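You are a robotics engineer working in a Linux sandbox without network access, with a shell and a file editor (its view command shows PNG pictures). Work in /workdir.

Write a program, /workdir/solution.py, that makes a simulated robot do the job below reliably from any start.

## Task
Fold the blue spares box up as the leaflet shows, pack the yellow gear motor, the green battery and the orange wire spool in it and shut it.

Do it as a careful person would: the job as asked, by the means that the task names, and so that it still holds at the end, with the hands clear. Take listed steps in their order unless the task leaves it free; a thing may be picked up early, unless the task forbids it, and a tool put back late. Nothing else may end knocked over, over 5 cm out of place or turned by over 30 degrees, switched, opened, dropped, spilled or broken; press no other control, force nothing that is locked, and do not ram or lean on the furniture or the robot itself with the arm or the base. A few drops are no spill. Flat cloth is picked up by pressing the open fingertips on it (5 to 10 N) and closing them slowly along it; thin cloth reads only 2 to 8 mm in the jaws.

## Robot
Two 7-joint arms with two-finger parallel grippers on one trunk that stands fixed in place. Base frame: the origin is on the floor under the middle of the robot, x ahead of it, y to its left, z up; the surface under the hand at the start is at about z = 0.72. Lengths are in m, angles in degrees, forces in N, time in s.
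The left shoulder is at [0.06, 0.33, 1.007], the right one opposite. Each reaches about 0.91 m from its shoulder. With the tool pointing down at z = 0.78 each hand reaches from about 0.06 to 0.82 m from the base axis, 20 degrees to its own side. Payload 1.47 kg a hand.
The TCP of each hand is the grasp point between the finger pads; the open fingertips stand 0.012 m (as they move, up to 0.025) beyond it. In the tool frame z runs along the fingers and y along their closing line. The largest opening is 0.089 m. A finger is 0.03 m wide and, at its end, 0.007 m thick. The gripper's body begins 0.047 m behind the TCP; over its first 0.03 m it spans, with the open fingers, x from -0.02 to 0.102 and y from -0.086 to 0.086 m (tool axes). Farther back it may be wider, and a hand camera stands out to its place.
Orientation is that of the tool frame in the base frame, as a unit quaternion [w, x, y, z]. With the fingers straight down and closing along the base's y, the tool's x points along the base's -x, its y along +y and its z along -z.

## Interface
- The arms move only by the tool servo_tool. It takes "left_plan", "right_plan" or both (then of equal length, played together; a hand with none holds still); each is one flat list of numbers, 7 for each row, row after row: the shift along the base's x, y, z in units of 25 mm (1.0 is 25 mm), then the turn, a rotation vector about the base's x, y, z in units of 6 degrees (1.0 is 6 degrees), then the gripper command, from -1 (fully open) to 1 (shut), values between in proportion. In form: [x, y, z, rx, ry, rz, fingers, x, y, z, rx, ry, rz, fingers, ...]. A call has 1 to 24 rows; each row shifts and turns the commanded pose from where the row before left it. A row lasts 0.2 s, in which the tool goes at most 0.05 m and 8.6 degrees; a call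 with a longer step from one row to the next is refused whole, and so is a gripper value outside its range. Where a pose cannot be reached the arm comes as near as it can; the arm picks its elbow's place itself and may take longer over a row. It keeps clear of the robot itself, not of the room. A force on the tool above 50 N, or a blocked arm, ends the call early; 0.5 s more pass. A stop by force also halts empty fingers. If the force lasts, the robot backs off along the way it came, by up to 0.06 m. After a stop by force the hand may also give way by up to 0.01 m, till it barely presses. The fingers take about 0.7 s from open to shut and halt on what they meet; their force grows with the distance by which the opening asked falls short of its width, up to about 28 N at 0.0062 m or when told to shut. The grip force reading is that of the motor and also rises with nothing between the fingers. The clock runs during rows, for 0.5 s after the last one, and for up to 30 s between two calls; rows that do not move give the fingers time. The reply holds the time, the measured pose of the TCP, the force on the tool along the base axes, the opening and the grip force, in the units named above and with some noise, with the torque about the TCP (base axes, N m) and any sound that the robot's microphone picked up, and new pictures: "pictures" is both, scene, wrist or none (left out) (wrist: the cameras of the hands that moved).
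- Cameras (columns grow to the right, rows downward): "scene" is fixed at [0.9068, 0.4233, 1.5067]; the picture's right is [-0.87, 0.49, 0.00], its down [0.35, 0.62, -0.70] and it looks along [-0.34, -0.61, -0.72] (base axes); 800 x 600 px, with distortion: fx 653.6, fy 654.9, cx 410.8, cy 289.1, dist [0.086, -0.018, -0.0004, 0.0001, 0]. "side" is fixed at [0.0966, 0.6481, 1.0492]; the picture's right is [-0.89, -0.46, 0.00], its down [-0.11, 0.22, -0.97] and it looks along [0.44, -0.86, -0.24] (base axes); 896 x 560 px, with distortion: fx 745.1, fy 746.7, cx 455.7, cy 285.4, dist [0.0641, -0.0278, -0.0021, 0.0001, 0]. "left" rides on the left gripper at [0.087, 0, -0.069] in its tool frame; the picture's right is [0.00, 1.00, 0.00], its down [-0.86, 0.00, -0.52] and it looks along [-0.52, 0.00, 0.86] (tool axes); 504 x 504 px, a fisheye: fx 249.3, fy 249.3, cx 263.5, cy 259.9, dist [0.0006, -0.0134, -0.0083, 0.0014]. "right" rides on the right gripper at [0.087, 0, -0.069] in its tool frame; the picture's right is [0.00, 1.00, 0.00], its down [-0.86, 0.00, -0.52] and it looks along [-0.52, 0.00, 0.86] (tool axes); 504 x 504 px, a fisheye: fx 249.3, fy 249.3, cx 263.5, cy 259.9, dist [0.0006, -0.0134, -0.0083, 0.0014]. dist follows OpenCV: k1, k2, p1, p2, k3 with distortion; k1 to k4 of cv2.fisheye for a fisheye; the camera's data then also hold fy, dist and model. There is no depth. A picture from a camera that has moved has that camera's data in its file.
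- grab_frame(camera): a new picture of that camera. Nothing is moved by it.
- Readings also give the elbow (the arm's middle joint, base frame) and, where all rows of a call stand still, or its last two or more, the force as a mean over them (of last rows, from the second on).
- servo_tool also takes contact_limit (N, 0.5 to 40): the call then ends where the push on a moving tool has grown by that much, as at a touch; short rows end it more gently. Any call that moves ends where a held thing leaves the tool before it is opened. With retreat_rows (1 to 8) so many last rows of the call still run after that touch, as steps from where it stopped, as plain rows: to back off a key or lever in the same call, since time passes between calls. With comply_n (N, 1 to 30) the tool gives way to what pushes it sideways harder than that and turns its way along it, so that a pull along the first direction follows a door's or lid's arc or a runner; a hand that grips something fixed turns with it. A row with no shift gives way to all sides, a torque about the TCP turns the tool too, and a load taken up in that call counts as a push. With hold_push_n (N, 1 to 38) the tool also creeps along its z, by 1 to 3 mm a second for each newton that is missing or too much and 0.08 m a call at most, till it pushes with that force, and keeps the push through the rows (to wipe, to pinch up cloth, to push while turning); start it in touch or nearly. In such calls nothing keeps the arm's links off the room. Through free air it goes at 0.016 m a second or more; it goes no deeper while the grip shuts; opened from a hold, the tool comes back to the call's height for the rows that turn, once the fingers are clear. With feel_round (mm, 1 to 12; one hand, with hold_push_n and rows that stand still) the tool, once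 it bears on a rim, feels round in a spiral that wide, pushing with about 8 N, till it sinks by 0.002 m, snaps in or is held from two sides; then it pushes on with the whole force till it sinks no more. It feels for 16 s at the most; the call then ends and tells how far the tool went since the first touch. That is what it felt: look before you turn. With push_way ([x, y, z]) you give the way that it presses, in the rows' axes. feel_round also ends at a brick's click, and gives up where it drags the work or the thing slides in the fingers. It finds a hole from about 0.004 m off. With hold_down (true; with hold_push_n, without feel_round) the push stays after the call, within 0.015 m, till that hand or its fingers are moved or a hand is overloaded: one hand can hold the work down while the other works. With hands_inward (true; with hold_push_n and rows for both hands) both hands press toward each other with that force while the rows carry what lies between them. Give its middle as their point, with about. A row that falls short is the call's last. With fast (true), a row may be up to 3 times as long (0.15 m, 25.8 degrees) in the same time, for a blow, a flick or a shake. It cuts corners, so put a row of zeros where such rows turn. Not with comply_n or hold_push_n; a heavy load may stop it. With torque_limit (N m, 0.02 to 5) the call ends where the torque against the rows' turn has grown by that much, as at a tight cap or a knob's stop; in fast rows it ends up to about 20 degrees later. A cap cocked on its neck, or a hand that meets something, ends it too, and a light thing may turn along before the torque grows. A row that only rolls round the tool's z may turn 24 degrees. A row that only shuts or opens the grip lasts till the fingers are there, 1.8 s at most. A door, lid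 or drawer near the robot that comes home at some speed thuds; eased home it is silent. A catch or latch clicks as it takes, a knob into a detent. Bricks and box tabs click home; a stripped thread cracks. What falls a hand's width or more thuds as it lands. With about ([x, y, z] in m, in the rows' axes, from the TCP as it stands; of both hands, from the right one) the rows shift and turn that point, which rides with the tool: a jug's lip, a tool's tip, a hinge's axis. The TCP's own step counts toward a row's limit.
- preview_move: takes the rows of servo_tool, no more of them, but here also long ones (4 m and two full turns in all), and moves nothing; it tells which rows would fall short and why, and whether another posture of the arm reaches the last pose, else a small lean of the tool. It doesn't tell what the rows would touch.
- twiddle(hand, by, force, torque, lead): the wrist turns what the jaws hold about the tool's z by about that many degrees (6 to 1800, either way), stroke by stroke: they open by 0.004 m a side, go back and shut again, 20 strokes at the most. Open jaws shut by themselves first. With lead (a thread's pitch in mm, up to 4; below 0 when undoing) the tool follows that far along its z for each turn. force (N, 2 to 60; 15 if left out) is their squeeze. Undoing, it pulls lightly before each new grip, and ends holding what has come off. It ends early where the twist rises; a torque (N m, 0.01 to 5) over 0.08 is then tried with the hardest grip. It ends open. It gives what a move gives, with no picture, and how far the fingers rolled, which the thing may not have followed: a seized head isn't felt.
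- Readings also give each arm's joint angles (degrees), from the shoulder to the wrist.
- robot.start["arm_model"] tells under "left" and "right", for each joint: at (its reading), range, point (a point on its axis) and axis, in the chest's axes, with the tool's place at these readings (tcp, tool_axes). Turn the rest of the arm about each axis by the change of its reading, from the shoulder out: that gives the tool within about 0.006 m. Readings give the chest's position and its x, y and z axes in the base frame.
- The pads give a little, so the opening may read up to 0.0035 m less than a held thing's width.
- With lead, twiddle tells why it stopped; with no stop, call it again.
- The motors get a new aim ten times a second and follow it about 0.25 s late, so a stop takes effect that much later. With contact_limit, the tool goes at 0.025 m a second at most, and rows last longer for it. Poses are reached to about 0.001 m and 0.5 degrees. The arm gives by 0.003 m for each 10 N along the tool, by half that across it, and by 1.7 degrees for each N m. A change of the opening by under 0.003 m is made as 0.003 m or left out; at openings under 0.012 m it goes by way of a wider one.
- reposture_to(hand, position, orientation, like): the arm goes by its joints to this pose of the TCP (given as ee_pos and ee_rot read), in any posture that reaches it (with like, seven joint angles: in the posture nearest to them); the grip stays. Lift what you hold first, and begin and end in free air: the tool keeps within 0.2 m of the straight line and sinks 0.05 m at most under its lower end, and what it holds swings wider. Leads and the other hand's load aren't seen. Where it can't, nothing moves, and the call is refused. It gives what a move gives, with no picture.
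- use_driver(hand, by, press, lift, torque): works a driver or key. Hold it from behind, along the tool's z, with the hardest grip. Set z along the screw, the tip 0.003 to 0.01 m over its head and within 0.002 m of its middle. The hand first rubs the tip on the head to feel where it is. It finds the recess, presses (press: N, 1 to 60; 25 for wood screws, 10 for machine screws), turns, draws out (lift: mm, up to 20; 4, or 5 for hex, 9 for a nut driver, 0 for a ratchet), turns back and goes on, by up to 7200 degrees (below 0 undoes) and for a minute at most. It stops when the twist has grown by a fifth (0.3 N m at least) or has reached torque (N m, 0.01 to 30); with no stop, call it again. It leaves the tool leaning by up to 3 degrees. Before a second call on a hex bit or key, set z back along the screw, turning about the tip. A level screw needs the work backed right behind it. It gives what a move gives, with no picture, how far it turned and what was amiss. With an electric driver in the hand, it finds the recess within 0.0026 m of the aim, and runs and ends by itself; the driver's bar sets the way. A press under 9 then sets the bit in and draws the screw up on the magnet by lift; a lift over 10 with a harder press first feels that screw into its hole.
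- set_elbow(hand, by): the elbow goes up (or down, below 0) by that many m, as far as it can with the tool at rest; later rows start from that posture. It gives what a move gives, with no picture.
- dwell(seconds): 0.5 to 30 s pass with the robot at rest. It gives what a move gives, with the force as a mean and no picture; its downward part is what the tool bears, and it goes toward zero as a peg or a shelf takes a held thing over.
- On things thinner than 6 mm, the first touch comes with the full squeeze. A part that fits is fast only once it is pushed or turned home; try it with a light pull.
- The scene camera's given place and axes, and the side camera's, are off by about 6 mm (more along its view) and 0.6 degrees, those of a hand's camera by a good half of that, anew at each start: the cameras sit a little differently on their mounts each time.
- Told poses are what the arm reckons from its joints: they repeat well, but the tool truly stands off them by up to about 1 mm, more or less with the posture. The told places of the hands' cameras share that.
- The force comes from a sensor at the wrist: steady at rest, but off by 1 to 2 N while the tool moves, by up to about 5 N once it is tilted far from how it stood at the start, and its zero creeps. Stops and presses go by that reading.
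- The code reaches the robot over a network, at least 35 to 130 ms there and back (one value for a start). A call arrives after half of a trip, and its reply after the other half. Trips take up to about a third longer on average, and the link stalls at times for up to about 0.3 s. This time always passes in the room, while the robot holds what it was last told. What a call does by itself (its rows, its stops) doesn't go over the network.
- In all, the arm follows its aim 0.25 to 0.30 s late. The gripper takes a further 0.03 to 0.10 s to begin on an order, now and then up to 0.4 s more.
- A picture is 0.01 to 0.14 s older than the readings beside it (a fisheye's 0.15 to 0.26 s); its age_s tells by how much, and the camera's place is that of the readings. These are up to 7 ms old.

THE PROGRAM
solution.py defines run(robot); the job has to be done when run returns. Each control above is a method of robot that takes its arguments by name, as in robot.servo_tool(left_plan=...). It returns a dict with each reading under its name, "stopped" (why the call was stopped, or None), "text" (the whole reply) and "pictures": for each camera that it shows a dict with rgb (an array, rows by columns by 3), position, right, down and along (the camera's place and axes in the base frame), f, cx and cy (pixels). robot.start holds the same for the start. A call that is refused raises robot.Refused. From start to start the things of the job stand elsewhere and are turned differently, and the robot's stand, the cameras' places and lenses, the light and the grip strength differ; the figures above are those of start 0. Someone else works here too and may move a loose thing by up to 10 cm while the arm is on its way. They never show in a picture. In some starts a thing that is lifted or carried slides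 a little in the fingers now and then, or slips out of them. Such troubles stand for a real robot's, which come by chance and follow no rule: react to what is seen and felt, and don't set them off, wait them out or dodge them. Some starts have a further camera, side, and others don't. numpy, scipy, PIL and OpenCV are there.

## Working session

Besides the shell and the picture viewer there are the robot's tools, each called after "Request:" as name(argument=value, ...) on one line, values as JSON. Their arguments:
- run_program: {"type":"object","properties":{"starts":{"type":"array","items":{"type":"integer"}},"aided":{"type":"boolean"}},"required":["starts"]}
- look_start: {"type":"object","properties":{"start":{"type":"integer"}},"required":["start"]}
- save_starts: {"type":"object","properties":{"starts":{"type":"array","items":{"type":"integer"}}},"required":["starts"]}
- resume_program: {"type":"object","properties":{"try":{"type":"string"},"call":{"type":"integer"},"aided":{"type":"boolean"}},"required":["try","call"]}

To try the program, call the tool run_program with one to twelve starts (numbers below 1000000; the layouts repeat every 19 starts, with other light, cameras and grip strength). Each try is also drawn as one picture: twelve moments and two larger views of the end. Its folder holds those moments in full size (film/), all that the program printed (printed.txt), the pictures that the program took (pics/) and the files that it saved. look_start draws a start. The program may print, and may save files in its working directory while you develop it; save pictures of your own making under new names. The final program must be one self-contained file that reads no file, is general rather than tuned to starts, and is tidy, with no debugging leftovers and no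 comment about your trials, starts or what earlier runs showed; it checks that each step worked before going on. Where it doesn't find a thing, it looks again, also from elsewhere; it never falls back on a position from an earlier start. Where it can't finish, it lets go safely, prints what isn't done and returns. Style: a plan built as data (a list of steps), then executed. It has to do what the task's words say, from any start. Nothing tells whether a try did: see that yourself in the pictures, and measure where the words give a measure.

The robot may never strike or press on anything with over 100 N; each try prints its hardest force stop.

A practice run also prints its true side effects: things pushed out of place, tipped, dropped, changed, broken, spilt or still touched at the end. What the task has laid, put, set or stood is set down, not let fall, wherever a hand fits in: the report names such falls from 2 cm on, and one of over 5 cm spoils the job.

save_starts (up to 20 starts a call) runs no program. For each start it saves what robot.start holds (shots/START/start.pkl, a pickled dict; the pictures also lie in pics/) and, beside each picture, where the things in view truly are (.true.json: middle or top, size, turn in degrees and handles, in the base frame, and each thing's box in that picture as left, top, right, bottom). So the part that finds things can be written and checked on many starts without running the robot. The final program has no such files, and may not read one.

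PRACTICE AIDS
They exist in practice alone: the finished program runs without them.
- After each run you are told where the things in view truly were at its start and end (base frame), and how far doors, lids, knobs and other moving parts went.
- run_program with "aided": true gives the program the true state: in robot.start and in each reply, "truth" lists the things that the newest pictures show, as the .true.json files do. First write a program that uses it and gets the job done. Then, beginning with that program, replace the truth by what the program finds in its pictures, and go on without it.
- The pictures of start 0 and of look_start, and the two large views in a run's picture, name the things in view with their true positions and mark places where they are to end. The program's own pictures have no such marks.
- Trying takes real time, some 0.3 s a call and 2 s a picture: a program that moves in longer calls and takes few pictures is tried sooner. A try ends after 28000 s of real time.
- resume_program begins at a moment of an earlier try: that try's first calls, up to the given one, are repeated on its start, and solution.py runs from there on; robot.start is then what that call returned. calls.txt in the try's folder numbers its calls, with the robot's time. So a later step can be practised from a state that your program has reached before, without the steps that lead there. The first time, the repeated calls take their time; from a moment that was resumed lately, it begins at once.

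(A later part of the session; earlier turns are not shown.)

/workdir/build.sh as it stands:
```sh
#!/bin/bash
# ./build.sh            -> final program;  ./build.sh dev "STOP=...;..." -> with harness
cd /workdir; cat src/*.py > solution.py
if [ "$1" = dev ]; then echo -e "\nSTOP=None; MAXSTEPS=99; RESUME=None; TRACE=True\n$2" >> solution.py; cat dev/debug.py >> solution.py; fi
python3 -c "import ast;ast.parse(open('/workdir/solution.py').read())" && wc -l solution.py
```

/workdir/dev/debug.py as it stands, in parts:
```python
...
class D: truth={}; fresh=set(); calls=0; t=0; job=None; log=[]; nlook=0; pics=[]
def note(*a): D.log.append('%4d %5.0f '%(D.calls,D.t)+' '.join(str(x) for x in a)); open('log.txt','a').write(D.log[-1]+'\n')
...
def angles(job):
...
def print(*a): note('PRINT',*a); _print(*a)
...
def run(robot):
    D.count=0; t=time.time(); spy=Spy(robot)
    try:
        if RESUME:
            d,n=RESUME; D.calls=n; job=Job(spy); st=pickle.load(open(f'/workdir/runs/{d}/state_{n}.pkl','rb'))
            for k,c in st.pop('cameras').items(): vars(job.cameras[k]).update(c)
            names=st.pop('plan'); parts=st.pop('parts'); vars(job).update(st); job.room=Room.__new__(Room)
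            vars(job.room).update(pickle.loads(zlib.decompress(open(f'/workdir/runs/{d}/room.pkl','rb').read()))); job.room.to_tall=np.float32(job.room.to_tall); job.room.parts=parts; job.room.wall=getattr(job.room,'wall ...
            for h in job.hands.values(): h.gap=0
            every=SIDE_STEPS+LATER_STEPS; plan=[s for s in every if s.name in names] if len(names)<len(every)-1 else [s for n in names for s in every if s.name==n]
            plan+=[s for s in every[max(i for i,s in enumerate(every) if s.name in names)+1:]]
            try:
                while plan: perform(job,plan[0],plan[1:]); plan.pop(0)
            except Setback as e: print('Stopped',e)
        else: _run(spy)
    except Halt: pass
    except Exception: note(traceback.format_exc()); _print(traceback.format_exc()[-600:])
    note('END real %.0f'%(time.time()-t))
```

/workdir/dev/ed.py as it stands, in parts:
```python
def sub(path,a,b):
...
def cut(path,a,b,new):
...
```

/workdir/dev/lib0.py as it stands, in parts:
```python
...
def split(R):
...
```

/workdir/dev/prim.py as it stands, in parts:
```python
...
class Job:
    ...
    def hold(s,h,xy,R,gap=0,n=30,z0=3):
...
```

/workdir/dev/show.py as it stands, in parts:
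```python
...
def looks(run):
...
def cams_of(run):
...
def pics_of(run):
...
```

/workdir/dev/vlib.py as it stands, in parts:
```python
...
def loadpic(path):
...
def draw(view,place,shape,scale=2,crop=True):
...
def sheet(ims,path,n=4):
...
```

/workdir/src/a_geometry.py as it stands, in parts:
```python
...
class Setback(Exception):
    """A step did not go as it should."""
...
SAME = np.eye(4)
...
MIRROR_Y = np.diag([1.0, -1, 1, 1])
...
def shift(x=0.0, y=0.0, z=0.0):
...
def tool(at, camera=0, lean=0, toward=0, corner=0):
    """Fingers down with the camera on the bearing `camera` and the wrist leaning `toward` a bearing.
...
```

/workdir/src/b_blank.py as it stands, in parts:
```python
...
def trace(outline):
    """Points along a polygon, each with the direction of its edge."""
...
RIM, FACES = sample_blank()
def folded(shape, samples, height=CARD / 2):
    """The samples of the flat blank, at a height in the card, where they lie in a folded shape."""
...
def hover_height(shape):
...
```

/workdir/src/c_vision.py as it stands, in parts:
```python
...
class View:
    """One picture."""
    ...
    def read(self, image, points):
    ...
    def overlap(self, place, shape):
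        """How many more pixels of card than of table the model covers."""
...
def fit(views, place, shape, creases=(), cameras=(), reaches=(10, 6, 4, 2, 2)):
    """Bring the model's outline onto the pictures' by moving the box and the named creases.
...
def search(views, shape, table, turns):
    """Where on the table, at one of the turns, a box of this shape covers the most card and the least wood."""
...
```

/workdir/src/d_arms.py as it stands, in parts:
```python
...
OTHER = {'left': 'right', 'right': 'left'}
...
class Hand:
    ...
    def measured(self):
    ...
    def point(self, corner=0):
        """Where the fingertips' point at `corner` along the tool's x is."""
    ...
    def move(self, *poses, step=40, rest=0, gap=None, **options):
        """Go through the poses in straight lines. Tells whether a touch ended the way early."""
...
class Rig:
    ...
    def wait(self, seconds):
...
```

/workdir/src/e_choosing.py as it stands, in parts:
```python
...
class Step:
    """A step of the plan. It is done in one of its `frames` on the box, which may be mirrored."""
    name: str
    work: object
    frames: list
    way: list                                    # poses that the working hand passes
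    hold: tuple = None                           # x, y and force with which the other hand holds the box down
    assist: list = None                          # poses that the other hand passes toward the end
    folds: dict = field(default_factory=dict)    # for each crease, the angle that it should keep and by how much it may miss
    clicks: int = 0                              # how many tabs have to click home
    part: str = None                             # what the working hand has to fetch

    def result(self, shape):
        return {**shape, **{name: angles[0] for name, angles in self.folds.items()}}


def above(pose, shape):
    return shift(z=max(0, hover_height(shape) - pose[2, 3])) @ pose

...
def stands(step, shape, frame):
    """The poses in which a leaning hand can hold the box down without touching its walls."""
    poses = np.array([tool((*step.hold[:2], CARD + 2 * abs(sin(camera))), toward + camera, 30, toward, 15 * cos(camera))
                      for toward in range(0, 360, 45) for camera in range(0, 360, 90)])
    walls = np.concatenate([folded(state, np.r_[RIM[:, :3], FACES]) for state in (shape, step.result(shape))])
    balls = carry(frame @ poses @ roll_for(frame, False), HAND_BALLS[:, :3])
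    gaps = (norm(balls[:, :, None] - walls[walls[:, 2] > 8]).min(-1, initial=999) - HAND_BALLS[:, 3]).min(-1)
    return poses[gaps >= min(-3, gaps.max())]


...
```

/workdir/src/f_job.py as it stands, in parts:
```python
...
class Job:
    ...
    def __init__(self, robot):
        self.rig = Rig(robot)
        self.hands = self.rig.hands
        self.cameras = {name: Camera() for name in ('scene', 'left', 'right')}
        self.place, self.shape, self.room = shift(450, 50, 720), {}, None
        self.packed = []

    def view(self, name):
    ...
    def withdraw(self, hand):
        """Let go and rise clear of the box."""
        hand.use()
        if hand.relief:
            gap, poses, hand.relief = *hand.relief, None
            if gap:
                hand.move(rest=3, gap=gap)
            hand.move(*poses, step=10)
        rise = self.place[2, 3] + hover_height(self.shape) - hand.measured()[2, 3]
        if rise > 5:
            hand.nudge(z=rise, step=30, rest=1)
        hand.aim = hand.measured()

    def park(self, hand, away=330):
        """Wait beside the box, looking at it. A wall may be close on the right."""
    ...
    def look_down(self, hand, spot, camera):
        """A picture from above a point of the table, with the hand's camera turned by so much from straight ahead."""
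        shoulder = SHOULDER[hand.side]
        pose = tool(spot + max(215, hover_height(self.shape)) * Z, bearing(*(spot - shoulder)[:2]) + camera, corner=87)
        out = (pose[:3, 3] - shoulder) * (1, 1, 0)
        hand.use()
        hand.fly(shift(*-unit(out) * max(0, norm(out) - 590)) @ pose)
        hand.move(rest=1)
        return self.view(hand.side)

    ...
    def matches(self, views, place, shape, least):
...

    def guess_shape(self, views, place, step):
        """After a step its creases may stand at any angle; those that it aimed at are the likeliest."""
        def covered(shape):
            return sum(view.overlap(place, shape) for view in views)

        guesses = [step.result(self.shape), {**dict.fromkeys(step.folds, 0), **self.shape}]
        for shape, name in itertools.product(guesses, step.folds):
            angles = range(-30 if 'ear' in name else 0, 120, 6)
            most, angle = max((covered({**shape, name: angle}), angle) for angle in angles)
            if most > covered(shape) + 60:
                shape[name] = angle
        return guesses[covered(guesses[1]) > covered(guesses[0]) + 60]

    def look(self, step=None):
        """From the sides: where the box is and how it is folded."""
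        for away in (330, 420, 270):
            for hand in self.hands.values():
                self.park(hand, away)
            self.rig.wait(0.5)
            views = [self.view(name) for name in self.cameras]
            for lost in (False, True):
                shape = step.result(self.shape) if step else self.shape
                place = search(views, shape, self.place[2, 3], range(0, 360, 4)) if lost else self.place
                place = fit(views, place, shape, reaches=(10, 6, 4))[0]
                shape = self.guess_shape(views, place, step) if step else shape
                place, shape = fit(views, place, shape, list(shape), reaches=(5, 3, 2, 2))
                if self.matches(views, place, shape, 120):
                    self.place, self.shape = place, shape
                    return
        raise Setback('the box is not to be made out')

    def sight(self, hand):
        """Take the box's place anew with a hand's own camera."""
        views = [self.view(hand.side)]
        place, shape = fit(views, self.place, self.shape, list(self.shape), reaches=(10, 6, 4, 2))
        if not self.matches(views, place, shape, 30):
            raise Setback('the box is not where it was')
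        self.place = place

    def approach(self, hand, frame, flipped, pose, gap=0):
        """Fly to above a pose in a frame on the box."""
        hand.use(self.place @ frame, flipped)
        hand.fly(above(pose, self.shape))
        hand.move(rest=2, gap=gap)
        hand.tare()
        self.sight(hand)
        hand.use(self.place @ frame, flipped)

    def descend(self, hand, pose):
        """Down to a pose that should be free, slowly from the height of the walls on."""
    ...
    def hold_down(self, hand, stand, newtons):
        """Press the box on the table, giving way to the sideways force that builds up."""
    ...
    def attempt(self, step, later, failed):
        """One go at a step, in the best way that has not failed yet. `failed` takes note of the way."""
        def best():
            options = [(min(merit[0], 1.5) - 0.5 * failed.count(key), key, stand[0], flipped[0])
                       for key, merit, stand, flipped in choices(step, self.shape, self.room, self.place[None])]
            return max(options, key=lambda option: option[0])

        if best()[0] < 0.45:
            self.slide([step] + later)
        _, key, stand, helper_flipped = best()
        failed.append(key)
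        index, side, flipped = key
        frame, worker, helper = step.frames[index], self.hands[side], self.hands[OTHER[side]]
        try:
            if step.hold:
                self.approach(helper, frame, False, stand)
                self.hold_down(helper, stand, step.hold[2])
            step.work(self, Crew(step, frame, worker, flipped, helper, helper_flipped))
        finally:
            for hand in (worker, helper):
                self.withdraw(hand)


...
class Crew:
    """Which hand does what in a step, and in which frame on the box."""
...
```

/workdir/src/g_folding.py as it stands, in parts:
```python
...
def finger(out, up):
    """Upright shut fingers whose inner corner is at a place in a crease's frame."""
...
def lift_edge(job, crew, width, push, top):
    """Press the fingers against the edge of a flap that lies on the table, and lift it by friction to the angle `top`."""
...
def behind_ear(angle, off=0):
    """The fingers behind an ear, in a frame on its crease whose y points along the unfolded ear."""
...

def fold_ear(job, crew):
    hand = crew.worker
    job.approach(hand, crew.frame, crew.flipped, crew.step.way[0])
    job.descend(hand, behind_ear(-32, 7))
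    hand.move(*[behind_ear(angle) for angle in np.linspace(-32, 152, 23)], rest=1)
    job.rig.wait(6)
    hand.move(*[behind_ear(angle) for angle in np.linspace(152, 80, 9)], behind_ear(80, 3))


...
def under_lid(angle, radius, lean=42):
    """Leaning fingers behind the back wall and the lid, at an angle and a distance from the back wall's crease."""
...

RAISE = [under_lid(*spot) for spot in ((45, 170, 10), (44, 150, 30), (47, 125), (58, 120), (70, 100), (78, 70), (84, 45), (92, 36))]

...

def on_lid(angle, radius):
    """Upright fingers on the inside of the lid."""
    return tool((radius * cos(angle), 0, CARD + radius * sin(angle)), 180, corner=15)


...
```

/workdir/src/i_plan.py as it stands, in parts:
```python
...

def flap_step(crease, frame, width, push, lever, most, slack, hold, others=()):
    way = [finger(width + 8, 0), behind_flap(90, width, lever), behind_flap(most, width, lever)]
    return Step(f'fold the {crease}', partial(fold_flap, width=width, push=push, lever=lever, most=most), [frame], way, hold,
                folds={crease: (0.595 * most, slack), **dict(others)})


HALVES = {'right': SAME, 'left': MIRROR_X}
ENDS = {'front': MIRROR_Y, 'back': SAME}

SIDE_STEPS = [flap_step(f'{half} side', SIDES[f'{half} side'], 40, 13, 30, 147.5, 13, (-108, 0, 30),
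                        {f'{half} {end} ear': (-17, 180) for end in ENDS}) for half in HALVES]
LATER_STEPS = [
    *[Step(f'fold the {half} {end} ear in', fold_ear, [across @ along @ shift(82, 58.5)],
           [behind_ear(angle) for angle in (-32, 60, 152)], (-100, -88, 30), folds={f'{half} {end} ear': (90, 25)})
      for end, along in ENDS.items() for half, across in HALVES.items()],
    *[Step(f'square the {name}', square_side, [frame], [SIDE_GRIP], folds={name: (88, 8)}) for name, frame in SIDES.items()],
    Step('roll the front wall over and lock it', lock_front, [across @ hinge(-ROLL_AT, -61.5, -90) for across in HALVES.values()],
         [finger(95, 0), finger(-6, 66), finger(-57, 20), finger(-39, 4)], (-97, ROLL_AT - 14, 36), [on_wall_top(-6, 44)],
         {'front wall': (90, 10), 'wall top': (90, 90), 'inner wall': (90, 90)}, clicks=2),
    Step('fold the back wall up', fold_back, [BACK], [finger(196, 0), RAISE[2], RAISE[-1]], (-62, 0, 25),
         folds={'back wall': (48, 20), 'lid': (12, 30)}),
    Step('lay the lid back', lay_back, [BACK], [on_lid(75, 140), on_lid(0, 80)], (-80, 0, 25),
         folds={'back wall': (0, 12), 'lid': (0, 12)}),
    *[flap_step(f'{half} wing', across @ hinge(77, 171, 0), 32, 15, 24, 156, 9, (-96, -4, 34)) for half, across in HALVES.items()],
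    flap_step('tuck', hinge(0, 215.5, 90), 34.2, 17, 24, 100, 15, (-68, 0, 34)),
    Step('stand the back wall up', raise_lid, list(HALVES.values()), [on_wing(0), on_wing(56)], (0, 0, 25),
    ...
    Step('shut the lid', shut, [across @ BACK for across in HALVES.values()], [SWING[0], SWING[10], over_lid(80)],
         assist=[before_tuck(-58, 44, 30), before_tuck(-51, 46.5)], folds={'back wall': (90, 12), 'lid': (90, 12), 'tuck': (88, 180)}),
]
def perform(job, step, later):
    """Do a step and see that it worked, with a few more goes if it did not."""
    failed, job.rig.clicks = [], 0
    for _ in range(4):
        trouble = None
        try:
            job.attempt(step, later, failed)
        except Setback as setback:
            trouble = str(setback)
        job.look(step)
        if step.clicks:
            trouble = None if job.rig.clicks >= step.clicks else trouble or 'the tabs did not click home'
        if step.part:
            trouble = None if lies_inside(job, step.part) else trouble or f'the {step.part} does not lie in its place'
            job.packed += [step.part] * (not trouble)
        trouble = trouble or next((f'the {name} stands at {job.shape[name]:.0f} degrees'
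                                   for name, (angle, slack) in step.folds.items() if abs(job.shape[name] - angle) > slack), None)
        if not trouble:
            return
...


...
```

```bash
cd /workdir && grep -h "look" runs/052_start{0,2,5,8,18}/log.txt | grep -v "LS" | cut -c1-150; cat > dev/t13.py <<'E'
exec(open('/workdir/dev/show.py').read())
run=sys.argv[1]; call=int(sys.argv[2]); C=cams_of(run); P=pics_of(run)
for L in looks(run):
    if L['call']==call:
        print(L['pics'],L['shape'])
        V=[View(C[c],loadpic(P[min(P,key=lambda k:abs(k[0]-n)+99*(k[1]!=c))])) for n,c in L['pics']]
        shape=dict(L['shape']); 
        if len(sys.argv)>3: shape.update(eval(sys.argv[3]))
        ims=[draw(v,L['place'],shape) for v in V]
        for v in V:
            v.lens=dict(v.lens); v.lens['rgb']=np.uint8(np.dstack([v.bare*200,v.card*0,v.card*255]))
        sheet(ims+[draw(v,L['place'],shape) for v in V],'/workdir/tmp.png',3)
E
python3 dev/t13.py 052_start12 84 "{'right front ear':-26}"; ls runs/052_start12/pics | head -40 | tr '\n' ' '
```

```text
  83   133   look [557.6  59.8 720.4 179.4] err[-0.9 -1.5  0.4 -0.2] [805  12] RS 95/90 RFE -28/-27 RBE -26/-27
  99   162   look [518.7  19.5 720.4  14.6] err[ 1.  -2.7  0.4  0.5] [722  10] RS 93/90? RFE -28/-27 RBE -24/-27?
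  84   133   look [483.2 106.3 720.   53.8] err[-0.3 -0.8  0.  -0.2] [756   1] RS 91/87? RFE -13/-13? RBE -12/-13
 100   160   look [563.  145.4 720.  113.2] err[ 0.4 -1.1  0.  -0.1] [823   1] RS 91/87 RFE -15/-13 RBE -12/-13
  79   121   look [392.6 275.2 720.3 -44.2] err[ 0.7 -1.8  0.3  0.1] [780   3] RS 8/8 RFE 0/-0 RBE 0/0?
 122   198   look [392.1 275.8 720.3 -44. ] err[ 0.4 -1.7  0.3  0.2] [817   3] RS 90/87 RFE -14/-13 RBE -12/-13?
 137   224   look [ 353.4  354.6  720.3 -149.1] err[-0.3 -1.6  0.3 -0. ] [711   4] RS 90/87? RFE -13/-13 RBE -11/-13
[(82, 'scene'), (83, 'left'), (84, 'right')] {'right side': np.float64(93.86435540300073), 'right front ear': np.float64(114.0), 'right back ear': np.float64(-23.878891102095906)}
000_left.json 000_left.png 000_right.json 000_right.png 000_scene.json 000_scene.png 000_side.json 000_side.png 006_scene.json 006_scene.png 007_left.json 007_left.png 008_right.json 008_right.png 011_scene.json 011_scene.png 012_left.json 012_left.png 013_right.json 013_right.png 016_left.json 016_left.png 020_left.json 020_left.png 023_left.json 023_left.png 027_left.json 027_left.png 036_right.json 036_right.png 040_right.json 040_right.png 043_right.json 043_right.png 047_right.json 047_right.png 052_right.json 052_right.png 064_left.json 064_left.png 
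```

View /workdir/tmp.png

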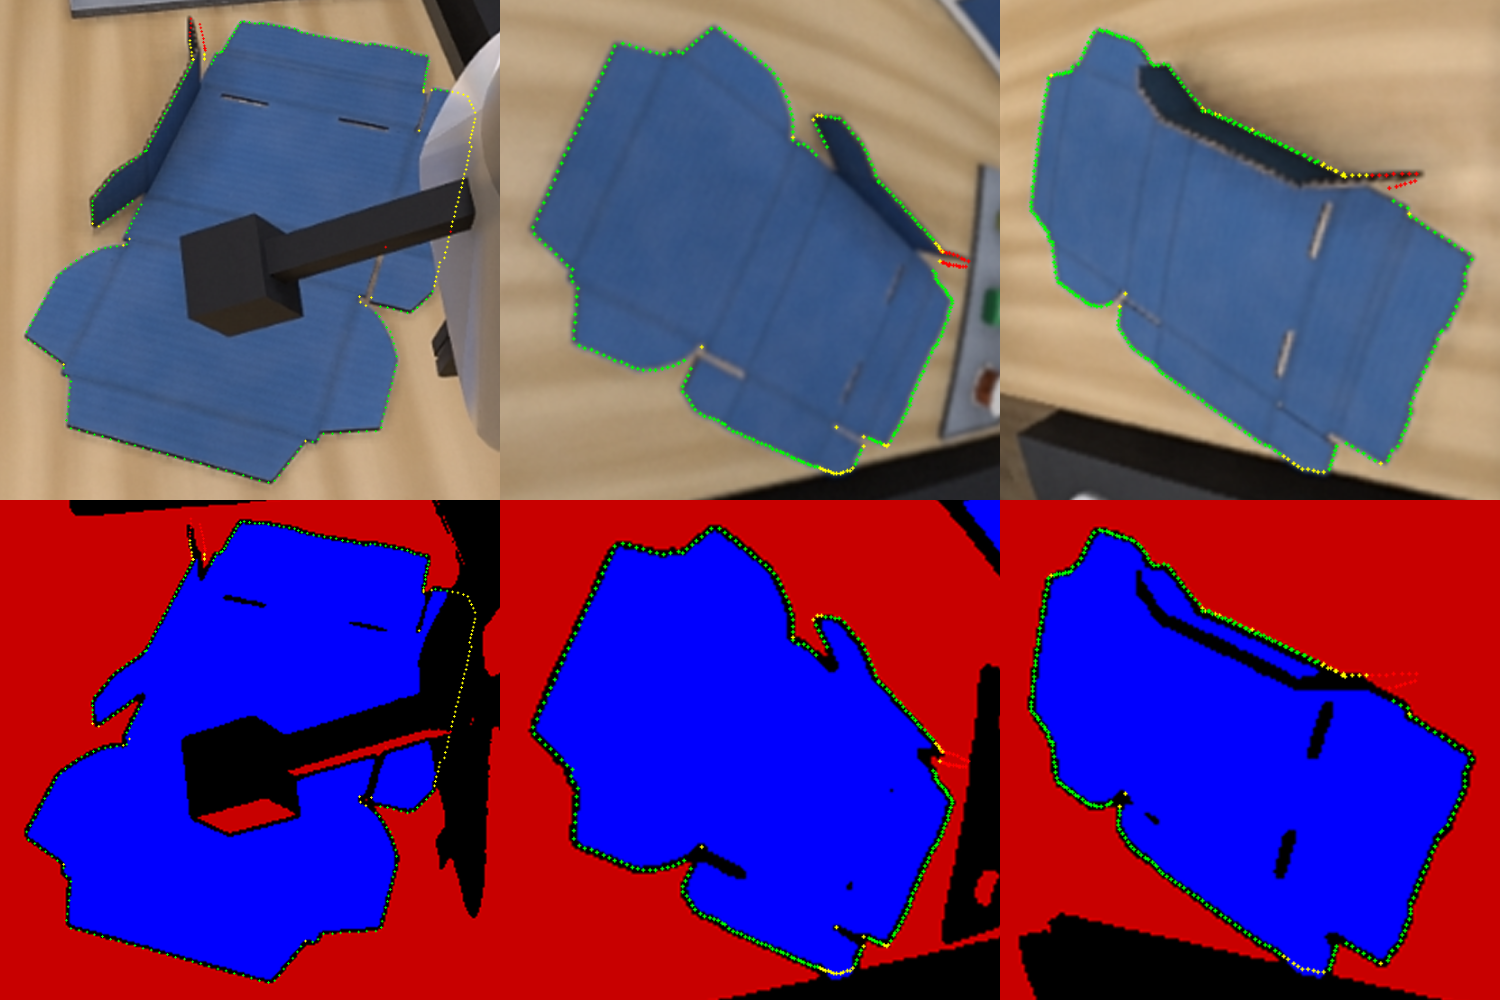

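```bash
cd /workdir && grep -A14 "STEP fold the right back ear" runs/052_start8/log.txt | head -8 | cut -c1-120; python3 - <<'E'
import re,glob
for f in sorted(glob.glob('/workdir/runs/052_*/trace.txt')):
    log=open(f.replace('trace','log')).read()
    st=[(int(m[1]),m[2]) for m in re.finditer(r'^\s*(\d+)\s+\d+ STEP (.*)',log,re.M)]
    T=[l.split(None,4) for l in open(f)]
    for (a,n),(b,_) in zip(st,st[1:]):
        if ' ear' in n:
            for t in T:
                if a<int(t[0])<b and t[3] in('23','24') and int(t[0])>b-16:
                    i=T.index(t); print(f[14:25],n[9:24],t[0],t[3],t[4].strip(), '|', T[i+1][3], T[i+1][4].strip()[-28:]) 
E
```

```text
 195   319 STEP fold the right back ear in
 198   323   over right [ 1.1 -0.1 -0.1] err[ 1.8 -1.7  0.1  0.2] [194   5] [ 59  19   2 116 -46  39 -80]
 205   334   crew left   merit [1.] hold F [-0.1 -0.2 29.2]
 208   339   over left [-0.9  0.1  0. ] err[ 0.2 -3.2  0.1  0.2] [185  17] [ 12  10   0 123   0  49  99]
 223   369   look [401.6 157.4 720.1  -2. ] err[ 0.5 -1.8  0.1  0. ] [595   4] LS 85/82 LFE 93/86 LBE -17/-18? RS 83/80?
 223   369 STEP fold the left back ear in
 223   369   slide ((0, 'right', 0), 20, array([ 401.6,  317.4,  720.1, -152. ]), array([0.9, 1. , 0.8, 0.2, 1. , 0.5, 0
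 227   381   over right [ 1.7 -0.2 -0.2] err[ 2.2 -2.   0.1 -0.1] [175   8] [ 47  40   1  78  -1  61 -38]
052_start0/ right front ear 157 24 c-[-27.7 -33.4   9.8] c+[-27.7  -3.4   9.9] F[-0.4  0.1  0.4] g0.0 | 10  9.8] F[-0.1  0.1 -0.1] g0.0
052_start0/ left front ear  184 24 c-[-28.5 -33.4   9.5] c+[-28.6  -3.4   9.5] F[-0.4 -0.   0.2] g0.0 | 10  9.2] F[ 0.2 -0.3 -0.3] g0.0
052_start0/ right back ear  211 24 c-[-28.6 -33.9   8.7] c+[-28.6  -3.9   8.5] F[-0.3  0.6  0.4] g0.0 | 10 9   8.9] F[-0. -0.  0.] g0.0
052_start0/ left back ear i 239 24 c-[-28.8 -34.5   9.1] c+[-28.9  -4.5   9.2] F[-0.6  0.7  0.3] g0.0 | 10  9.2] F[-0.   0.1  0. ] g0.0
052_start12 right front ear 175 24 c-[-28.2 -34.4   8.6] c+[-28.3  -4.4   8.5] F[-0.9  0.4  0.3] g0.0 | 10  8.9] F[-0.6  0.3  0.2] g0.0
052_start12 left front ear  202 24 c-[-28.3 -33.3   9.4] c+[-28.2  -3.3   9.2] F[-0.7  0.9 -0.5] g0.0 | 10  9. ] F[-0.3  0.1 -0.2] g0.0
052_start12 right back ear  229 24 c-[-28.3 -32.9   9.2] c+[-28.3  -2.9   9.1] F[-0.4  0.5 -0. ] g0.0 | 10     9.4] F[0.1 0.  0.1] g0.0
052_start12 left back ear i 273 24 c-[-27.3 -35.   10.2] c+[-27.5  -5.   10.2] F[-0.7  0.4  0.2] g0.0 | 10  9.5] F[-0.4  0.1 -0.2] g0.0
052_start18 right front ear 211 24 c-[-27.5 -33.2   9.5] c+[-27.7  -3.2   9.4] F[-0.6  0.6  0.2] g0.0 | 10  9.7] F[-0.4 -0.2 -0.3] g0.0
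052_start18 left front ear  253 24 c-[-29.5 -33.7   8.4] c+[-29.6  -3.7   8.3] F[-0.4  0.5 -0. ] g0.0 | 10  8.5] F[-0.   0.  -0.1] g0.0
052_start18 right back ear  297 24 c-[-27.8 -33.4   9.5] c+[-27.6  -3.4   9.6] F[-0.4  0.6  0.1] g0.0 | 10  9.4] F[-0.1 -0.3 -0.1] g0.0
052_start18 left back ear i 339 24 c-[-28.3 -33.3   9.2] c+[-28.3  -3.3   9.3] F[-0.5  0.3  0.3] g0.0 | 10  9.4] F[ 0.2 -0.2  0. ] g0.0
052_start2/ right front ear 160 24 c-[-28.  -34.4   9.8] c+[-28.1  -4.4   9.9] F[-0.4  0.5 -0. ] g0.0 | 10  9.6] F[-0.1 -0.  -0.1] g0.0
052_start2/ left front ear  188 24 c-[-28.4 -33.6   9.6] c+[-28.5  -3.6   9.6] F[-0.3  0.4  0.1] g0.0 | 10 10. ] F[-0.1 -0.2 -0.2] g0.0
052_start2/ right back ear  216 24 c-[-27.7 -34.2   9.2] c+[-27.7  -4.2   9.2] F[-0.6  0.1  0.3] g0.0 | 10 6   8.7] F[0.1 0.2 0.1] g0.0
052_start2/ left back ear i 244 24 c-[-27.7 -33.9   8.7] c+[-27.8  -3.9   8.6] F[-0.7  0.5  0.1] g0.0 | 10  8.2] F[-0.2 -0.4 -0.1] g0.0
052_start5/ right front ear 140 24 c-[-28.  -34.6  10. ] c+[-28.2  -4.6   9.9] F[-0.6 -0.   0.3] g0.0 | 10  9.8] F[-0.1 -0.2  0. ] g0.0
052_start5/ left front ear  167 24 c-[-27.9 -33.8   9.2] c+[-27.8  -3.8   9.1] F[-0.5  0.2  0.2] g0.0 | 10  8.7] F[-0.1 -0.1  0.1] g0.0
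052_start5/ right back ear  195 24 c-[-28.7 -34.2   9.5] c+[-28.7  -4.2   9.4] F[-0.5 -0.1  0.4] g0.0 | 10  8.9] F[ 0.3 -0.3 -0.2] g0.0
052_start5/ left back ear i 222 24 c-[-28.1 -34.    8.9] c+[-28.2  -4.    8.9] F[-0.5  0.3  0.3] g0.0 | 10  8.9] F[-0.   0.1  0.1] g0.0
052_start8/ right front ear 157 24 c-[-28.  -34.3   8. ] c+[-27.9  -4.3   7.9] F[-0.4  0.4 -0.1] g0.0 | 10  9.1] F[ 0.  -0.  -0.1] g0.0
052_start8/ left front ear  184 24 c-[-28.6 -34.1   9.5] c+[-28.5  -4.1   9.4] F[-0.5  0.6  0.5] g0.0 | 10 6   9.6] F[0.1 0.1 0.4] g0.0
052_start8/ right back ear  211 24 c-[-28.2 -34.2  10. ] c+[-28.1  -4.2   9.9] F[-0.6  0.   0.2] g0.0 | 10 10.4] F[-0.2 -0.2 -0.2] g0.0
052_start8/ left back ear i 254 24 c-[-28.5 -32.3   9.5] c+[-28.5  -2.3   9.4] F[-0.6  0.5  0.3] g0.0 | 10  9.5] F[-0.1  0.1 -0. ] g0.0
```

```bash
cd /workdir && cat dev/ed.py && python3 - <<'E'
exec(open('/workdir/dev/ed.py').read())
sub('e_choosing',"""    clicks: int = 0   ""","""    flat: tuple = ()                             # creases that the holding hand presses flat
    clicks: int = 0   """)
sub('e_choosing',"""        return {**shape, **{name: angles[0] for name, angles in self.folds.items()}}
""","""        return {**shape, **{name: angles[0] for name, angles in self.folds.items()}}

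    def pressed(self, shape):
        return {**shape, **dict.fromkeys(self.flat, 0)}
""")
sub('e_choosing',"folded(state, np.r_[RIM[:, :3], FACES]) for state in (shape, step.result(shape))","folded(step.pressed(state), np.r_[RIM[:, :3], FACES]) for state in (shape, step.result(shape))")
sub('f_job',"""        self.packed = []
""","""        self.hover = hover_height(self.shape)
        self.packed = []
""")
sub('f_job',"rise = self.place[2, 3] + hover_height(self.shape) - hand.measured()[2, 3]","rise = self.place[2, 3] + self.hover - hand.measured()[2, 3]")
sub('f_job',"pose = tool(spot + max(215, hover_height(self.shape)) * Z","pose = tool(spot + max(215, self.hover) * Z")
cut('f_job',"    def guess_shape(","    def approach(",'''    def guess_shape(self, views, place, step):
        """After a step its creases may stand at any angle; those that it aimed at are the likeliest."""
        def covered(shape):
            return sum(view.overlap(place, shape) for view in views)

        names = [name for name, (_, slack) in step.folds.items() if slack is not None]
        aimed = step.result(self.shape)
        guesses = [{**aimed, **dict(zip(names, angles))} for angles in itertools.product(range(-24, 120, 3 * len(names) or 1), repeat=len(names))]
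        guesses += [{**dict.fromkeys(aimed, 0), **self.shape}]
        best = max(guesses, key=covered)
        return best if covered(best) > covered(aimed) + 60 else aimed

    def look(self, step=None):
        """From the sides: where the box is and, after a step, how its creases stand."""
        for away in (330, 420, 270):
            for hand in self.hands.values():
                self.park(hand, away)
            self.rig.wait(0.5)
            views = [self.view(name) for name in self.cameras]
            for lost in (False, True):
                shape = step.result(self.shape) if step else self.shape
                place = search(views, shape, self.place[2, 3], range(0, 360, 4)) if lost else self.place
                place = fit(views, place, shape, reaches=(10, 6, 4))[0]
                shape = self.guess_shape(views, place, step) if step else shape
                place, shape = fit(views, place, shape, list(shape), reaches=(5, 3, 2, 2))
                if self.matches(views, place, shape, 120):
                    moved = [*(step.folds if step else ()), 'back wall', 'lid']
                    self.place = place
                    self.shape = {name: shape[name] if name in moved else self.shape[name] for name in shape}
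                    self.hover = hover_height(self.shape)
                    return
        raise Setback('the box is not to be made out')

    def sight(self, hand):
        """Take the box's place anew with a hand's own camera."""
        views = [self.view(hand.side)]
        place, shape = fit(views, self.place, self.shape, list(self.shape), reaches=(10, 6, 4, 2))
        if self.matches(views, place, shape, 30):
            self.place = place
        elif not self.hands[OTHER[hand.side]].relief:
            raise Setback('the box is not where it was')

''')
sub('f_job',"""        try:
            if step.hold:
                self.approach(helper, frame, False, stand)
                self.hold_down(helper, stand, step.hold[2])
            step.work(self, Crew(step, frame, worker, flipped, helper, helper_flipped))
        finally:
""","""        loose, self.hover = self.shape, max(self.hover, hover_height(step.result(self.shape)))
        try:
            if step.hold:
                self.approach(helper, frame, False, stand)
                self.hold_down(helper, stand, step.hold[2])
                self.shape = step.pressed(loose)
            step.work(self, Crew(step, frame, worker, flipped, helper, helper_flipped))
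        finally:
            self.shape = loose
""")
sub('g_folding','''def fold_ear(job, crew):
    hand = crew.worker
    job.approach(hand, crew.frame, crew.flipped, crew.step.way[0])
    job.descend(hand, behind_ear(-32, 7))
    hand.move(*[behind_ear(angle) for angle in np.linspace(-32, 152, 23)], rest=1)
    job.rig.wait(6)
    hand.move(*[behind_ear(angle) for angle in np.linspace(152, 80, 9)], behind_ear(80, 3))''','''def fold_ear(job, crew, most):
    hand = crew.worker
    job.approach(hand, crew.frame, crew.flipped, crew.step.way[0])
    job.descend(hand, behind_ear(-32, 7))
    hand.move(*[behind_ear(angle) for angle in np.linspace(-32, most, 23)], rest=1)
    job.rig.wait(6)
    hand.move(*[behind_ear(angle) for angle in np.linspace(most, 80, 9)], behind_ear(80, 3))''')
cut('g_folding',"RAISE = [","def on_lid(",'''RAISE = [under_lid(*spot) for spot in ((30, 135), (45, 125), (58, 115), (70, 95), (78, 70), (84, 45), (92, 36))]


def fold_back(job, crew):
    """Lift the lid's far edge, get the fingers under it, and push the back wall upright."""
    hand, edge = crew.worker, folded(job.shape, RIM[RIM[:, 0] == RIM[-1, 0]])
    job.approach(hand, crew.frame, crew.flipped, crew.step.way[0])
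    if edge[:, 2].max() < 22:
        angle = lift_edge(job, crew, 188, 3.5, 24)
        hand.move(under_lid(angle, 185, 14), under_lid(angle - 2, 176, 30), under_lid(angle - 2, 160), step=8)
    else:
        job.descend(hand, under_lid(3.5, 205, 18))
        hand.move(under_lid(4, 170, 18), under_lid(12, 150, 30), step=12)
    if hand.move(*RAISE, step=5, rest=5, contact_limit=12) and hand.point(-15)[0] > 6:
        hand.relief = 0, [hand.frame @ under_lid(25, 190) @ hand.roll]
        raise Setback('the back wall is stuck')
    hand.move(*RAISE[-2::-1], under_lid(25, 190), step=15)


''')
sub('i_plan',"def flap_step(crease, frame, width, push, lever, most, slack, hold, others=()):","def flap_step(crease, frame, width, push, lever, most, slack, hold, others=(), flat=()):")
sub('i_plan',"folds={crease: (0.595 * most, slack), **dict(others)})","folds={crease: (0.595 * most, slack), **dict(others)}, flat=flat)")
sub('i_plan',"ENDS = {'front': MIRROR_Y, 'back': SAME}","ENDS = {'front': (MIRROR_Y, 154), 'back': (SAME, 170)}\nUNDER_FLAPS = 'back wall', 'lid'")
sub('i_plan',"(-17, 180)","(-20, None)")
cut('i_plan',"    *[Step(f'fold the {half} {end} ear in'","    *[Step(f'square","""    *[Step(f'fold the {half} {end} ear in', partial(fold_ear, most=most), [across @ along @ shift(82, 58.5)],
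           [behind_ear(angle) for angle in (-32, 60, most)], (-100, -88, 30),
           folds={f'{half} {end} ear': (90, 25), f'{half} side': (84, None)})
      for end, (along, most) in ENDS.items() for half, across in HALVES.items()],
""")
sub('i_plan',"'wall top': (90, 90), 'inner wall': (90, 90)}","'wall top': (85, None), 'inner wall': (95, None)}")
sub('i_plan',"[finger(196, 0), RAISE[2], RAISE[-1]]","[finger(196, 0), RAISE[0], RAISE[-1]]")
sub('i_plan',"folds={'back wall': (0, 12), 'lid': (0, 12)}),","folds={'back wall': (6, 12), 'lid': (6, 12)}),")
sub('i_plan',"156, 9, (-96, -4, 34)) for half, across in HALVES.items()],","156, 9, (-96, -4, 34), flat=UNDER_FLAPS)\n      for half, across in HALVES.items()],")
sub('i_plan',"100, 15, (-68, 0, 34)),","100, 15, (-68, 0, 34), flat=UNDER_FLAPS),")
sub('i_plan',"'tuck': (88, 180)","'tuck': (88, None)")
sub('i_plan',"if abs(job.shape[name] - angle) > slack), None)","if slack and abs(job.shape[name] - angle) > slack), None)")
E
./build.sh dev "RESUME=('052_start12',483)"
```

```text
def sub(path,a,b):
    path='/workdir/src/'+path if '/' not in path else path
    s=open(path).read(); assert s.count(a)==1,(path,a,s.count(a)); open(path,'w').write(s.replace(a,b))
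def cut(path,a,b,new):
    path='/workdir/src/'+path if '/' not in path else path
    s=open(path).read(); assert s.count(a)==1,(path,a,s.count(a)); i=s.index(a); j=s.index(b,i+1) if b else len(s); open(path,'w').write(s[:i]+new+s[j:])
1500 solution.pyTraceback (most recent call last):
  File "<stdin>", line 2, in <module>
  File "<string>", line 3, in sub
FileNotFoundError: [Errno 2] No such file or directory: '/workdir/src/e_choosing'
```

```bash
cd /workdir && sed -i "s|path='/workdir/src/'+path if|path='/workdir/src/'+path.replace('.py','')+'.py' if|" dev/ed.py && python3 - <<'E'
exec(open('/workdir/dev/ed.py').read())
sub('e_choosing',"""    clicks: int = 0   ""","""    flat: tuple = ()                             # creases that the holding hand presses flat
    clicks: int = 0   """)
sub('e_choosing',"""        return {**shape, **{name: angles[0] for name, angles in self.folds.items()}}
""","""        return {**shape, **{name: angles[0] for name, angles in self.folds.items()}}

    def pressed(self, shape):
        return {**shape, **dict.fromkeys(self.flat, 0)}
""")
sub('e_choosing',"folded(state, np.r_[RIM[:, :3], FACES]) for state in (shape, step.result(shape))","folded(step.pressed(state), np.r_[RIM[:, :3], FACES]) for state in (shape, step.result(shape))")
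sub('f_job',"""        self.packed = []
""","""        self.hover = hover_height(self.shape)
        self.packed = []
""")
sub('f_job',"rise = self.place[2, 3] + hover_height(self.shape) - hand.measured()[2, 3]","rise = self.place[2, 3] + self.hover - hand.measured()[2, 3]")
sub('f_job',"pose = tool(spot + max(215, hover_height(self.shape)) * Z","pose = tool(spot + max(215, self.hover) * Z")
cut('f_job',"    def guess_shape(","    def approach(",'''    def guess_shape(self, views, place, step):
        """After a step its creases may stand at any angle; those that it aimed at are the likeliest."""
        def covered(shape):
            return sum(view.overlap(place, shape) for view in views)

        names = [name for name, (_, slack) in step.folds.items() if slack]
        aimed = step.result(self.shape)
        scan = np.linspace(-24, 120, (1, 49, 25, 9)[len(names)])
        guesses = [{**aimed, **dict(zip(names, angles))} for angles in itertools.product(scan, repeat=len(names))]
        best = max(guesses + [{**dict.fromkeys(aimed, 0), **self.shape}], key=covered)
        return best if covered(best) > covered(aimed) + 60 else aimed

    def look(self, step=None):
        """From the sides: where the box is and, after a step, how its creases stand."""
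        for away in (330, 420, 270):
            for hand in self.hands.values():
                self.park(hand, away)
            self.rig.wait(0.5)
            views = [self.view(name) for name in self.cameras]
            for lost in (False, True):
                shape = step.result(self.shape) if step else self.shape
                place = search(views, shape, self.place[2, 3], range(0, 360, 4)) if lost else self.place
                place = fit(views, place, shape, reaches=(10, 6, 4))[0]
                shape = self.guess_shape(views, place, step) if step else shape
                place, shape = fit(views, place, shape, list(shape), reaches=(5, 3, 2, 2))
                if self.matches(views, place, shape, 120):
                    moved = [*(step.folds if step else ()), 'back wall', 'lid']
                    self.place = place
                    self.shape = {name: shape[name] if name in moved else self.shape[name] for name in shape}
                    self.hover = hover_height(self.shape)
                    return
        raise Setback('the box is not to be made out')

    def sight(self, hand):
        """Take the box's place anew with a hand's own camera, unless the other hand holds it and hides it."""
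        views = [self.view(hand.side)]
        place, shape = fit(views, self.place, self.shape, list(self.shape), reaches=(10, 6, 4, 2))
        if self.matches(views, place, shape, 30):
            self.place = place
        elif not self.hands[OTHER[hand.side]].relief:
            raise Setback('the box is not where it was')

''')
sub('f_job',"""        try:
            if step.hold:
                self.approach(helper, frame, False, stand)
                self.hold_down(helper, stand, step.hold[2])
            step.work(self, Crew(step, frame, worker, flipped, helper, helper_flipped))
        finally:
""","""        loose, self.hover = self.shape, max(self.hover, hover_height(step.result(self.shape)))
        try:
            if step.hold:
                self.approach(helper, frame, False, stand)
                self.hold_down(helper, stand, step.hold[2])
                self.shape = step.pressed(loose)
            step.work(self, Crew(step, frame, worker, flipped, helper, helper_flipped))
        finally:
            self.shape = loose
""")
sub('g_folding','''def fold_ear(job, crew):
    hand = crew.worker
    job.approach(hand, crew.frame, crew.flipped, crew.step.way[0])
    job.descend(hand, behind_ear(-32, 7))
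    hand.move(*[behind_ear(angle) for angle in np.linspace(-32, 152, 23)], rest=1)
    job.rig.wait(6)
    hand.move(*[behind_ear(angle) for angle in np.linspace(152, 80, 9)], behind_ear(80, 3))''','''def fold_ear(job, crew, most):
    hand = crew.worker
    job.approach(hand, crew.frame, crew.flipped, crew.step.way[0])
    job.descend(hand, behind_ear(-32, 7))
    hand.move(*[behind_ear(angle) for angle in np.linspace(-32, most, 23)], rest=1)
    job.rig.wait(6)
    hand.move(*[behind_ear(angle) for angle in np.linspace(most, 80, 9)], behind_ear(80, 3))''')
cut('g_folding',"RAISE = [","def on_lid(",'''RAISE = [under_lid(*spot) for spot in ((30, 135), (45, 125), (58, 115), (70, 95), (78, 70), (84, 45), (92, 36))]


def fold_back(job, crew):
    """Lift the lid's far edge, get the fingers under it, and push the back wall upright."""
    hand, edge = crew.worker, folded(job.shape, RIM[RIM[:, 0] == RIM[-1, 0]])
    job.approach(hand, crew.frame, crew.flipped, crew.step.way[0])
    if edge[:, 2].max() < 22:
        angle = lift_edge(job, crew, 188, 3.5, 24)
        hand.move(under_lid(angle, 185, 14), under_lid(angle - 2, 176, 30), under_lid(angle - 2, 160), step=8)
    else:
        job.descend(hand, under_lid(3.5, 205, 18))
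        hand.move(under_lid(4, 170, 18), under_lid(12, 150, 30), step=12)
    if hand.move(*RAISE, step=5, rest=5, contact_limit=12) and hand.point(-15)[0] > 6:
        hand.relief = 0, [hand.frame @ under_lid(25, 190) @ hand.roll]
        raise Setback('the back wall is stuck')
    hand.move(*RAISE[-2::-1], under_lid(25, 190), step=15)


''')
sub('i_plan',"def flap_step(crease, frame, width, push, lever, most, slack, hold, others=()):","def flap_step(crease, frame, width, push, lever, most, slack, hold, others=(), flat=()):")
sub('i_plan',"folds={crease: (0.595 * most, slack), **dict(others)})","folds={crease: (0.595 * most, slack), **dict(others)}, flat=flat)")
sub('i_plan',"ENDS = {'front': MIRROR_Y, 'back': SAME}","ENDS = {'front': (MIRROR_Y, 154), 'back': (SAME, 170)}\nUNDER_FLAPS = 'back wall', 'lid'")
sub('i_plan',"(-17, 180)","(-20, None)")
cut('i_plan',"    *[Step(f'fold the {half} {end} ear in'","    *[Step(f'square","""    *[Step(f'fold the {half} {end} ear in', partial(fold_ear, most=most), [across @ along @ shift(82, 58.5)],
           [behind_ear(angle) for angle in (-32, 60, most)], (-100, -88, 30),
           folds={f'{half} {end} ear': (90, 25), f'{half} side': (84, None)})
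      for end, (along, most) in ENDS.items() for half, across in HALVES.items()],
""")
sub('i_plan',"'wall top': (90, 90), 'inner wall': (90, 90)}","'wall top': (85, 90), 'inner wall': (95, 90)}")
sub('i_plan',"[finger(196, 0), RAISE[2], RAISE[-1]]","[finger(196, 0), RAISE[0], RAISE[-1]]")
sub('i_plan',"folds={'back wall': (0, 12), 'lid': (0, 12)}),","folds={'back wall': (6, 12), 'lid': (6, 12)}),")
sub('i_plan',"156, 9, (-96, -4, 34)) for half, across in HALVES.items()],","156, 9, (-96, -4, 34), flat=UNDER_FLAPS)\n      for half, across in HALVES.items()],")
sub('i_plan',"100, 15, (-68, 0, 34)),","100, 15, (-68, 0, 34), flat=UNDER_FLAPS),")
sub('i_plan',"'tuck': (88, 180)","'tuck': (88, None)")
sub('i_plan',"if abs(job.shape[name] - angle) > slack), None)","if slack and abs(job.shape[name] - angle) > slack), None)")
sub('/workdir/dev/debug.py',"for h in job.hands.values(): h.gap=0","job.hover=hover_height(job.shape)\n            for h in job.hands.values(): h.gap=0")
E
./build.sh dev "RESUME=('052_start12',483)"
```

```text
1516 solution.py
```

```bash
cd /workdir && python3 - <<'E'
exec(open('/workdir/dev/ed.py').read())
sub('/workdir/dev/debug.py',"d,n=RESUME; D.calls=n;","d,n=min(RESUME,key=lambda r:abs(D.t-[float(l.split()[1]) for l in open(f'/workdir/runs/{r[0]}/log.txt') if ' STEP ' in l and int(l.split()[0])==r[1]][0])); note('resume',d,n); D.calls=n;")
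E
./build.sh dev "RESUME=[('052_start12',483),('052_start5',413),('052_start0',354)]"; grep STEP runs/052_start{5,0}/log.txt | tail -20
```

```text
1516 solution.py
runs/052_start5/log.txt: 124   200 STEP fold the right front ear in
runs/052_start5/log.txt: 151   249 STEP fold the left front ear in
runs/052_start5/log.txt: 179   295 STEP fold the right back ear in
runs/052_start5/log.txt: 206   343 STEP fold the left back ear in
runs/052_start5/log.txt: 234   390 STEP square the right side
runs/052_start5/log.txt: 248   413 STEP square the left side
runs/052_start5/log.txt: 262   434 STEP roll the front wall over and lock it
runs/052_start5/log.txt: 339   564 STEP fold the back wall up
runs/052_start5/log.txt: 387   639 STEP lay the lid back
runs/052_start5/log.txt: 413   688 STEP fold the right wing
runs/052_start0/log.txt:  41    56 STEP fold the right side
runs/052_start0/log.txt:  83   133 STEP fold the left side
runs/052_start0/log.txt: 141   235 STEP fold the right front ear in
runs/052_start0/log.txt: 168   286 STEP fold the left front ear in
runs/052_start0/log.txt: 195   335 STEP fold the right back ear in
runs/052_start0/log.txt: 223   388 STEP fold the left back ear in
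runs/052_start0/log.txt: 251   441 STEP square the right side
runs/052_start0/log.txt: 265   467 STEP square the left side
runs/052_start0/log.txt: 279   490 STEP roll the front wall over and lock it
runs/052_start0/log.txt: 354   615 STEP fold the back wall up
```

Request:
resume_program(try="runs/052_start12", call=483, aided=true)

```text
start 12: the program ran to its end; ended at 1311 s after 264 calls; force stops 0; side effects: none; picture: runs/053_start12/film.png
truly, at the start (base frame, m): blue spares box middle [0.339, 0.117, 0.721], turned -24.0 degrees; yellow gear motor middle [0.431, -0.141, 0.735], turned -179.0 degrees; blue spares box inside top [0.339, 0.119, 0.723], turned -24.0 degrees; green battery middle [0.345, -0.142, 0.733], turned 91.0 degrees; orange wire spool middle [0.258, -0.144, 0.738], turned 91.0 degrees; blue spares box right lid wing middle [0.489, 0.227, 0.721], turned to 0.0 degrees (shut 90.0, open 0.0); blue spares box lid middle [0.405, 0.262, 0.721], turned to -0.0 degrees (shut 90.0, open 0.0); blue spares box right back ear middle [0.465, 0.15, 0.721], turned to 0.0 degrees (shut 90.0, open 0.0); blue spares box lid flap middle [0.435, 0.328, 0.721], turned to 0.0 degrees (shut 90.0, open 0.0); blue spares box back wall middle [0.373, 0.192, 0.721], turned to -0.0 degrees (shut 90.0, open 0.0); blue spares box left lid wing middle [0.322, 0.303, 0.721], turned to 0.0 degrees (shut 90.0, open 0.0); blue spares box right side middle [0.432, 0.075, 0.721], turned to 0.0 degrees (shut 90.0, open 0.0); blue spares box left back ear middle [0.28, 0.234, 0.721], turned to 0.0 degrees (shut 90.0, open 0.0); blue spares box left side middle [0.246, 0.16, 0.721], turned to 0.0 degrees (shut 90.0, open 0.0); blue spares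 box right front ear middle [0.397, -0.001, 0.721], turned to -0.0 degrees (shut 90.0, open 0.0); box leaflet middle [0.735, 0.043, 0.853], turned -110.0 degrees
truly, at the end (base frame, m): blue spares box middle [0.534, 0.167, 0.721], turned 8.0 degrees; yellow gear motor middle [0.431, -0.141, 0.735], turned -179.0 degrees; blue spares box inside top [0.534, 0.169, 0.723], turned 8.0 degrees; green battery middle [0.345, -0.142, 0.733], turned 91.0 degrees; orange wire spool middle [0.258, -0.144, 0.738], turned 91.0 degrees; picking tray middle [0.343, -0.142, 0.724], turned 91.0 degrees; blue spares box lid flap middle [0.505, 0.368, 0.799], turned to 60.6 degrees (shut 90.0, open 0.0); blue spares box left front ear middle [0.488, 0.101, 0.742], turned to 89.5 degrees (shut 90.0, open 0.0); blue spares box wall top middle [0.543, 0.109, 0.763], turned to 82.7 degrees (shut 90.0, open 0.0); blue spares box left lid wing middle [0.437, 0.302, 0.773], turned to 91.0 degrees (shut 90.0, open 0.0); blue spares box front wall middle [0.543, 0.106, 0.742], turned to 89.3 degrees (shut 90.0, open 0.0); blue spares box inner wall middle [0.542, 0.113, 0.743], turned to 96.2 degrees (shut 90.0, open 0.0); blue spares box lid middle [0.513, 0.317, 0.758], turned to 10.1 degrees (shut 90.0, open 0.0); blue spares box left side middle [0.454, 0.155, 0.742], turned to 90.3 degrees (shut 90.0, open 0.0); blue spares box right lid wing middle [0.589, 0.324, 0.773], turned to 90.6 degrees (shut 90.0, open 0.0); blue spares box right front ear middle [0.598, 0.117, 0.742], turned to 89.5 degrees (shut 90.0, open 0.0)
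truly, parts that move: blue spares box right lid wing turns from 90 (shut) to 0 (open) degrees: 0 at the start, 0 to 154.9 on the way, 90.6 at the end; blue spares box lid turns from 90 (shut) to 0 (open) degrees: -0 at the start, -0.1 to 31.5 on the way, 10.1 at the end; blue spares box right back ear turns from 90 (shut) to 0 (open) degrees: 0 at the start, -56.1 to 152.6 on the way, 89.1 at the end; blue spares box lid flap turns from 90 (shut) to 0 (open) degrees: 0 at the start, 0 to 104.7 on the way, 60.6 at the end; blue spares box back wall turns from 90 (shut) to 0 (open) degrees: -0 at the start, -0.3 to 90.6 on the way, 16.3 at the end; blue spares box left lid wing turns from 90 (shut) to 0 (open) degrees: 0 at the start, 0 to 157 on the way, 91 at the end; blue spares box right side turns from 90 (shut) to 0 (open) degrees: 0 at the start, 0 to 153.9 on the way, 90.1 at the end; blue spares box left back ear turns from 90 (shut) to 0 (open) degrees: 0 at the start, -60.4 to 153.9 on the way, 89.6 at the end
stand the back wall up: the back wall stands at 14 degrees
stand the back wall up: the back wall stands at 12 degrees
stand the back wall up: the back wall stands at 11 degrees
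stand the back wall up: the back wall stands at 11 degrees
Stopped the back wall stands at 11 degrees
```

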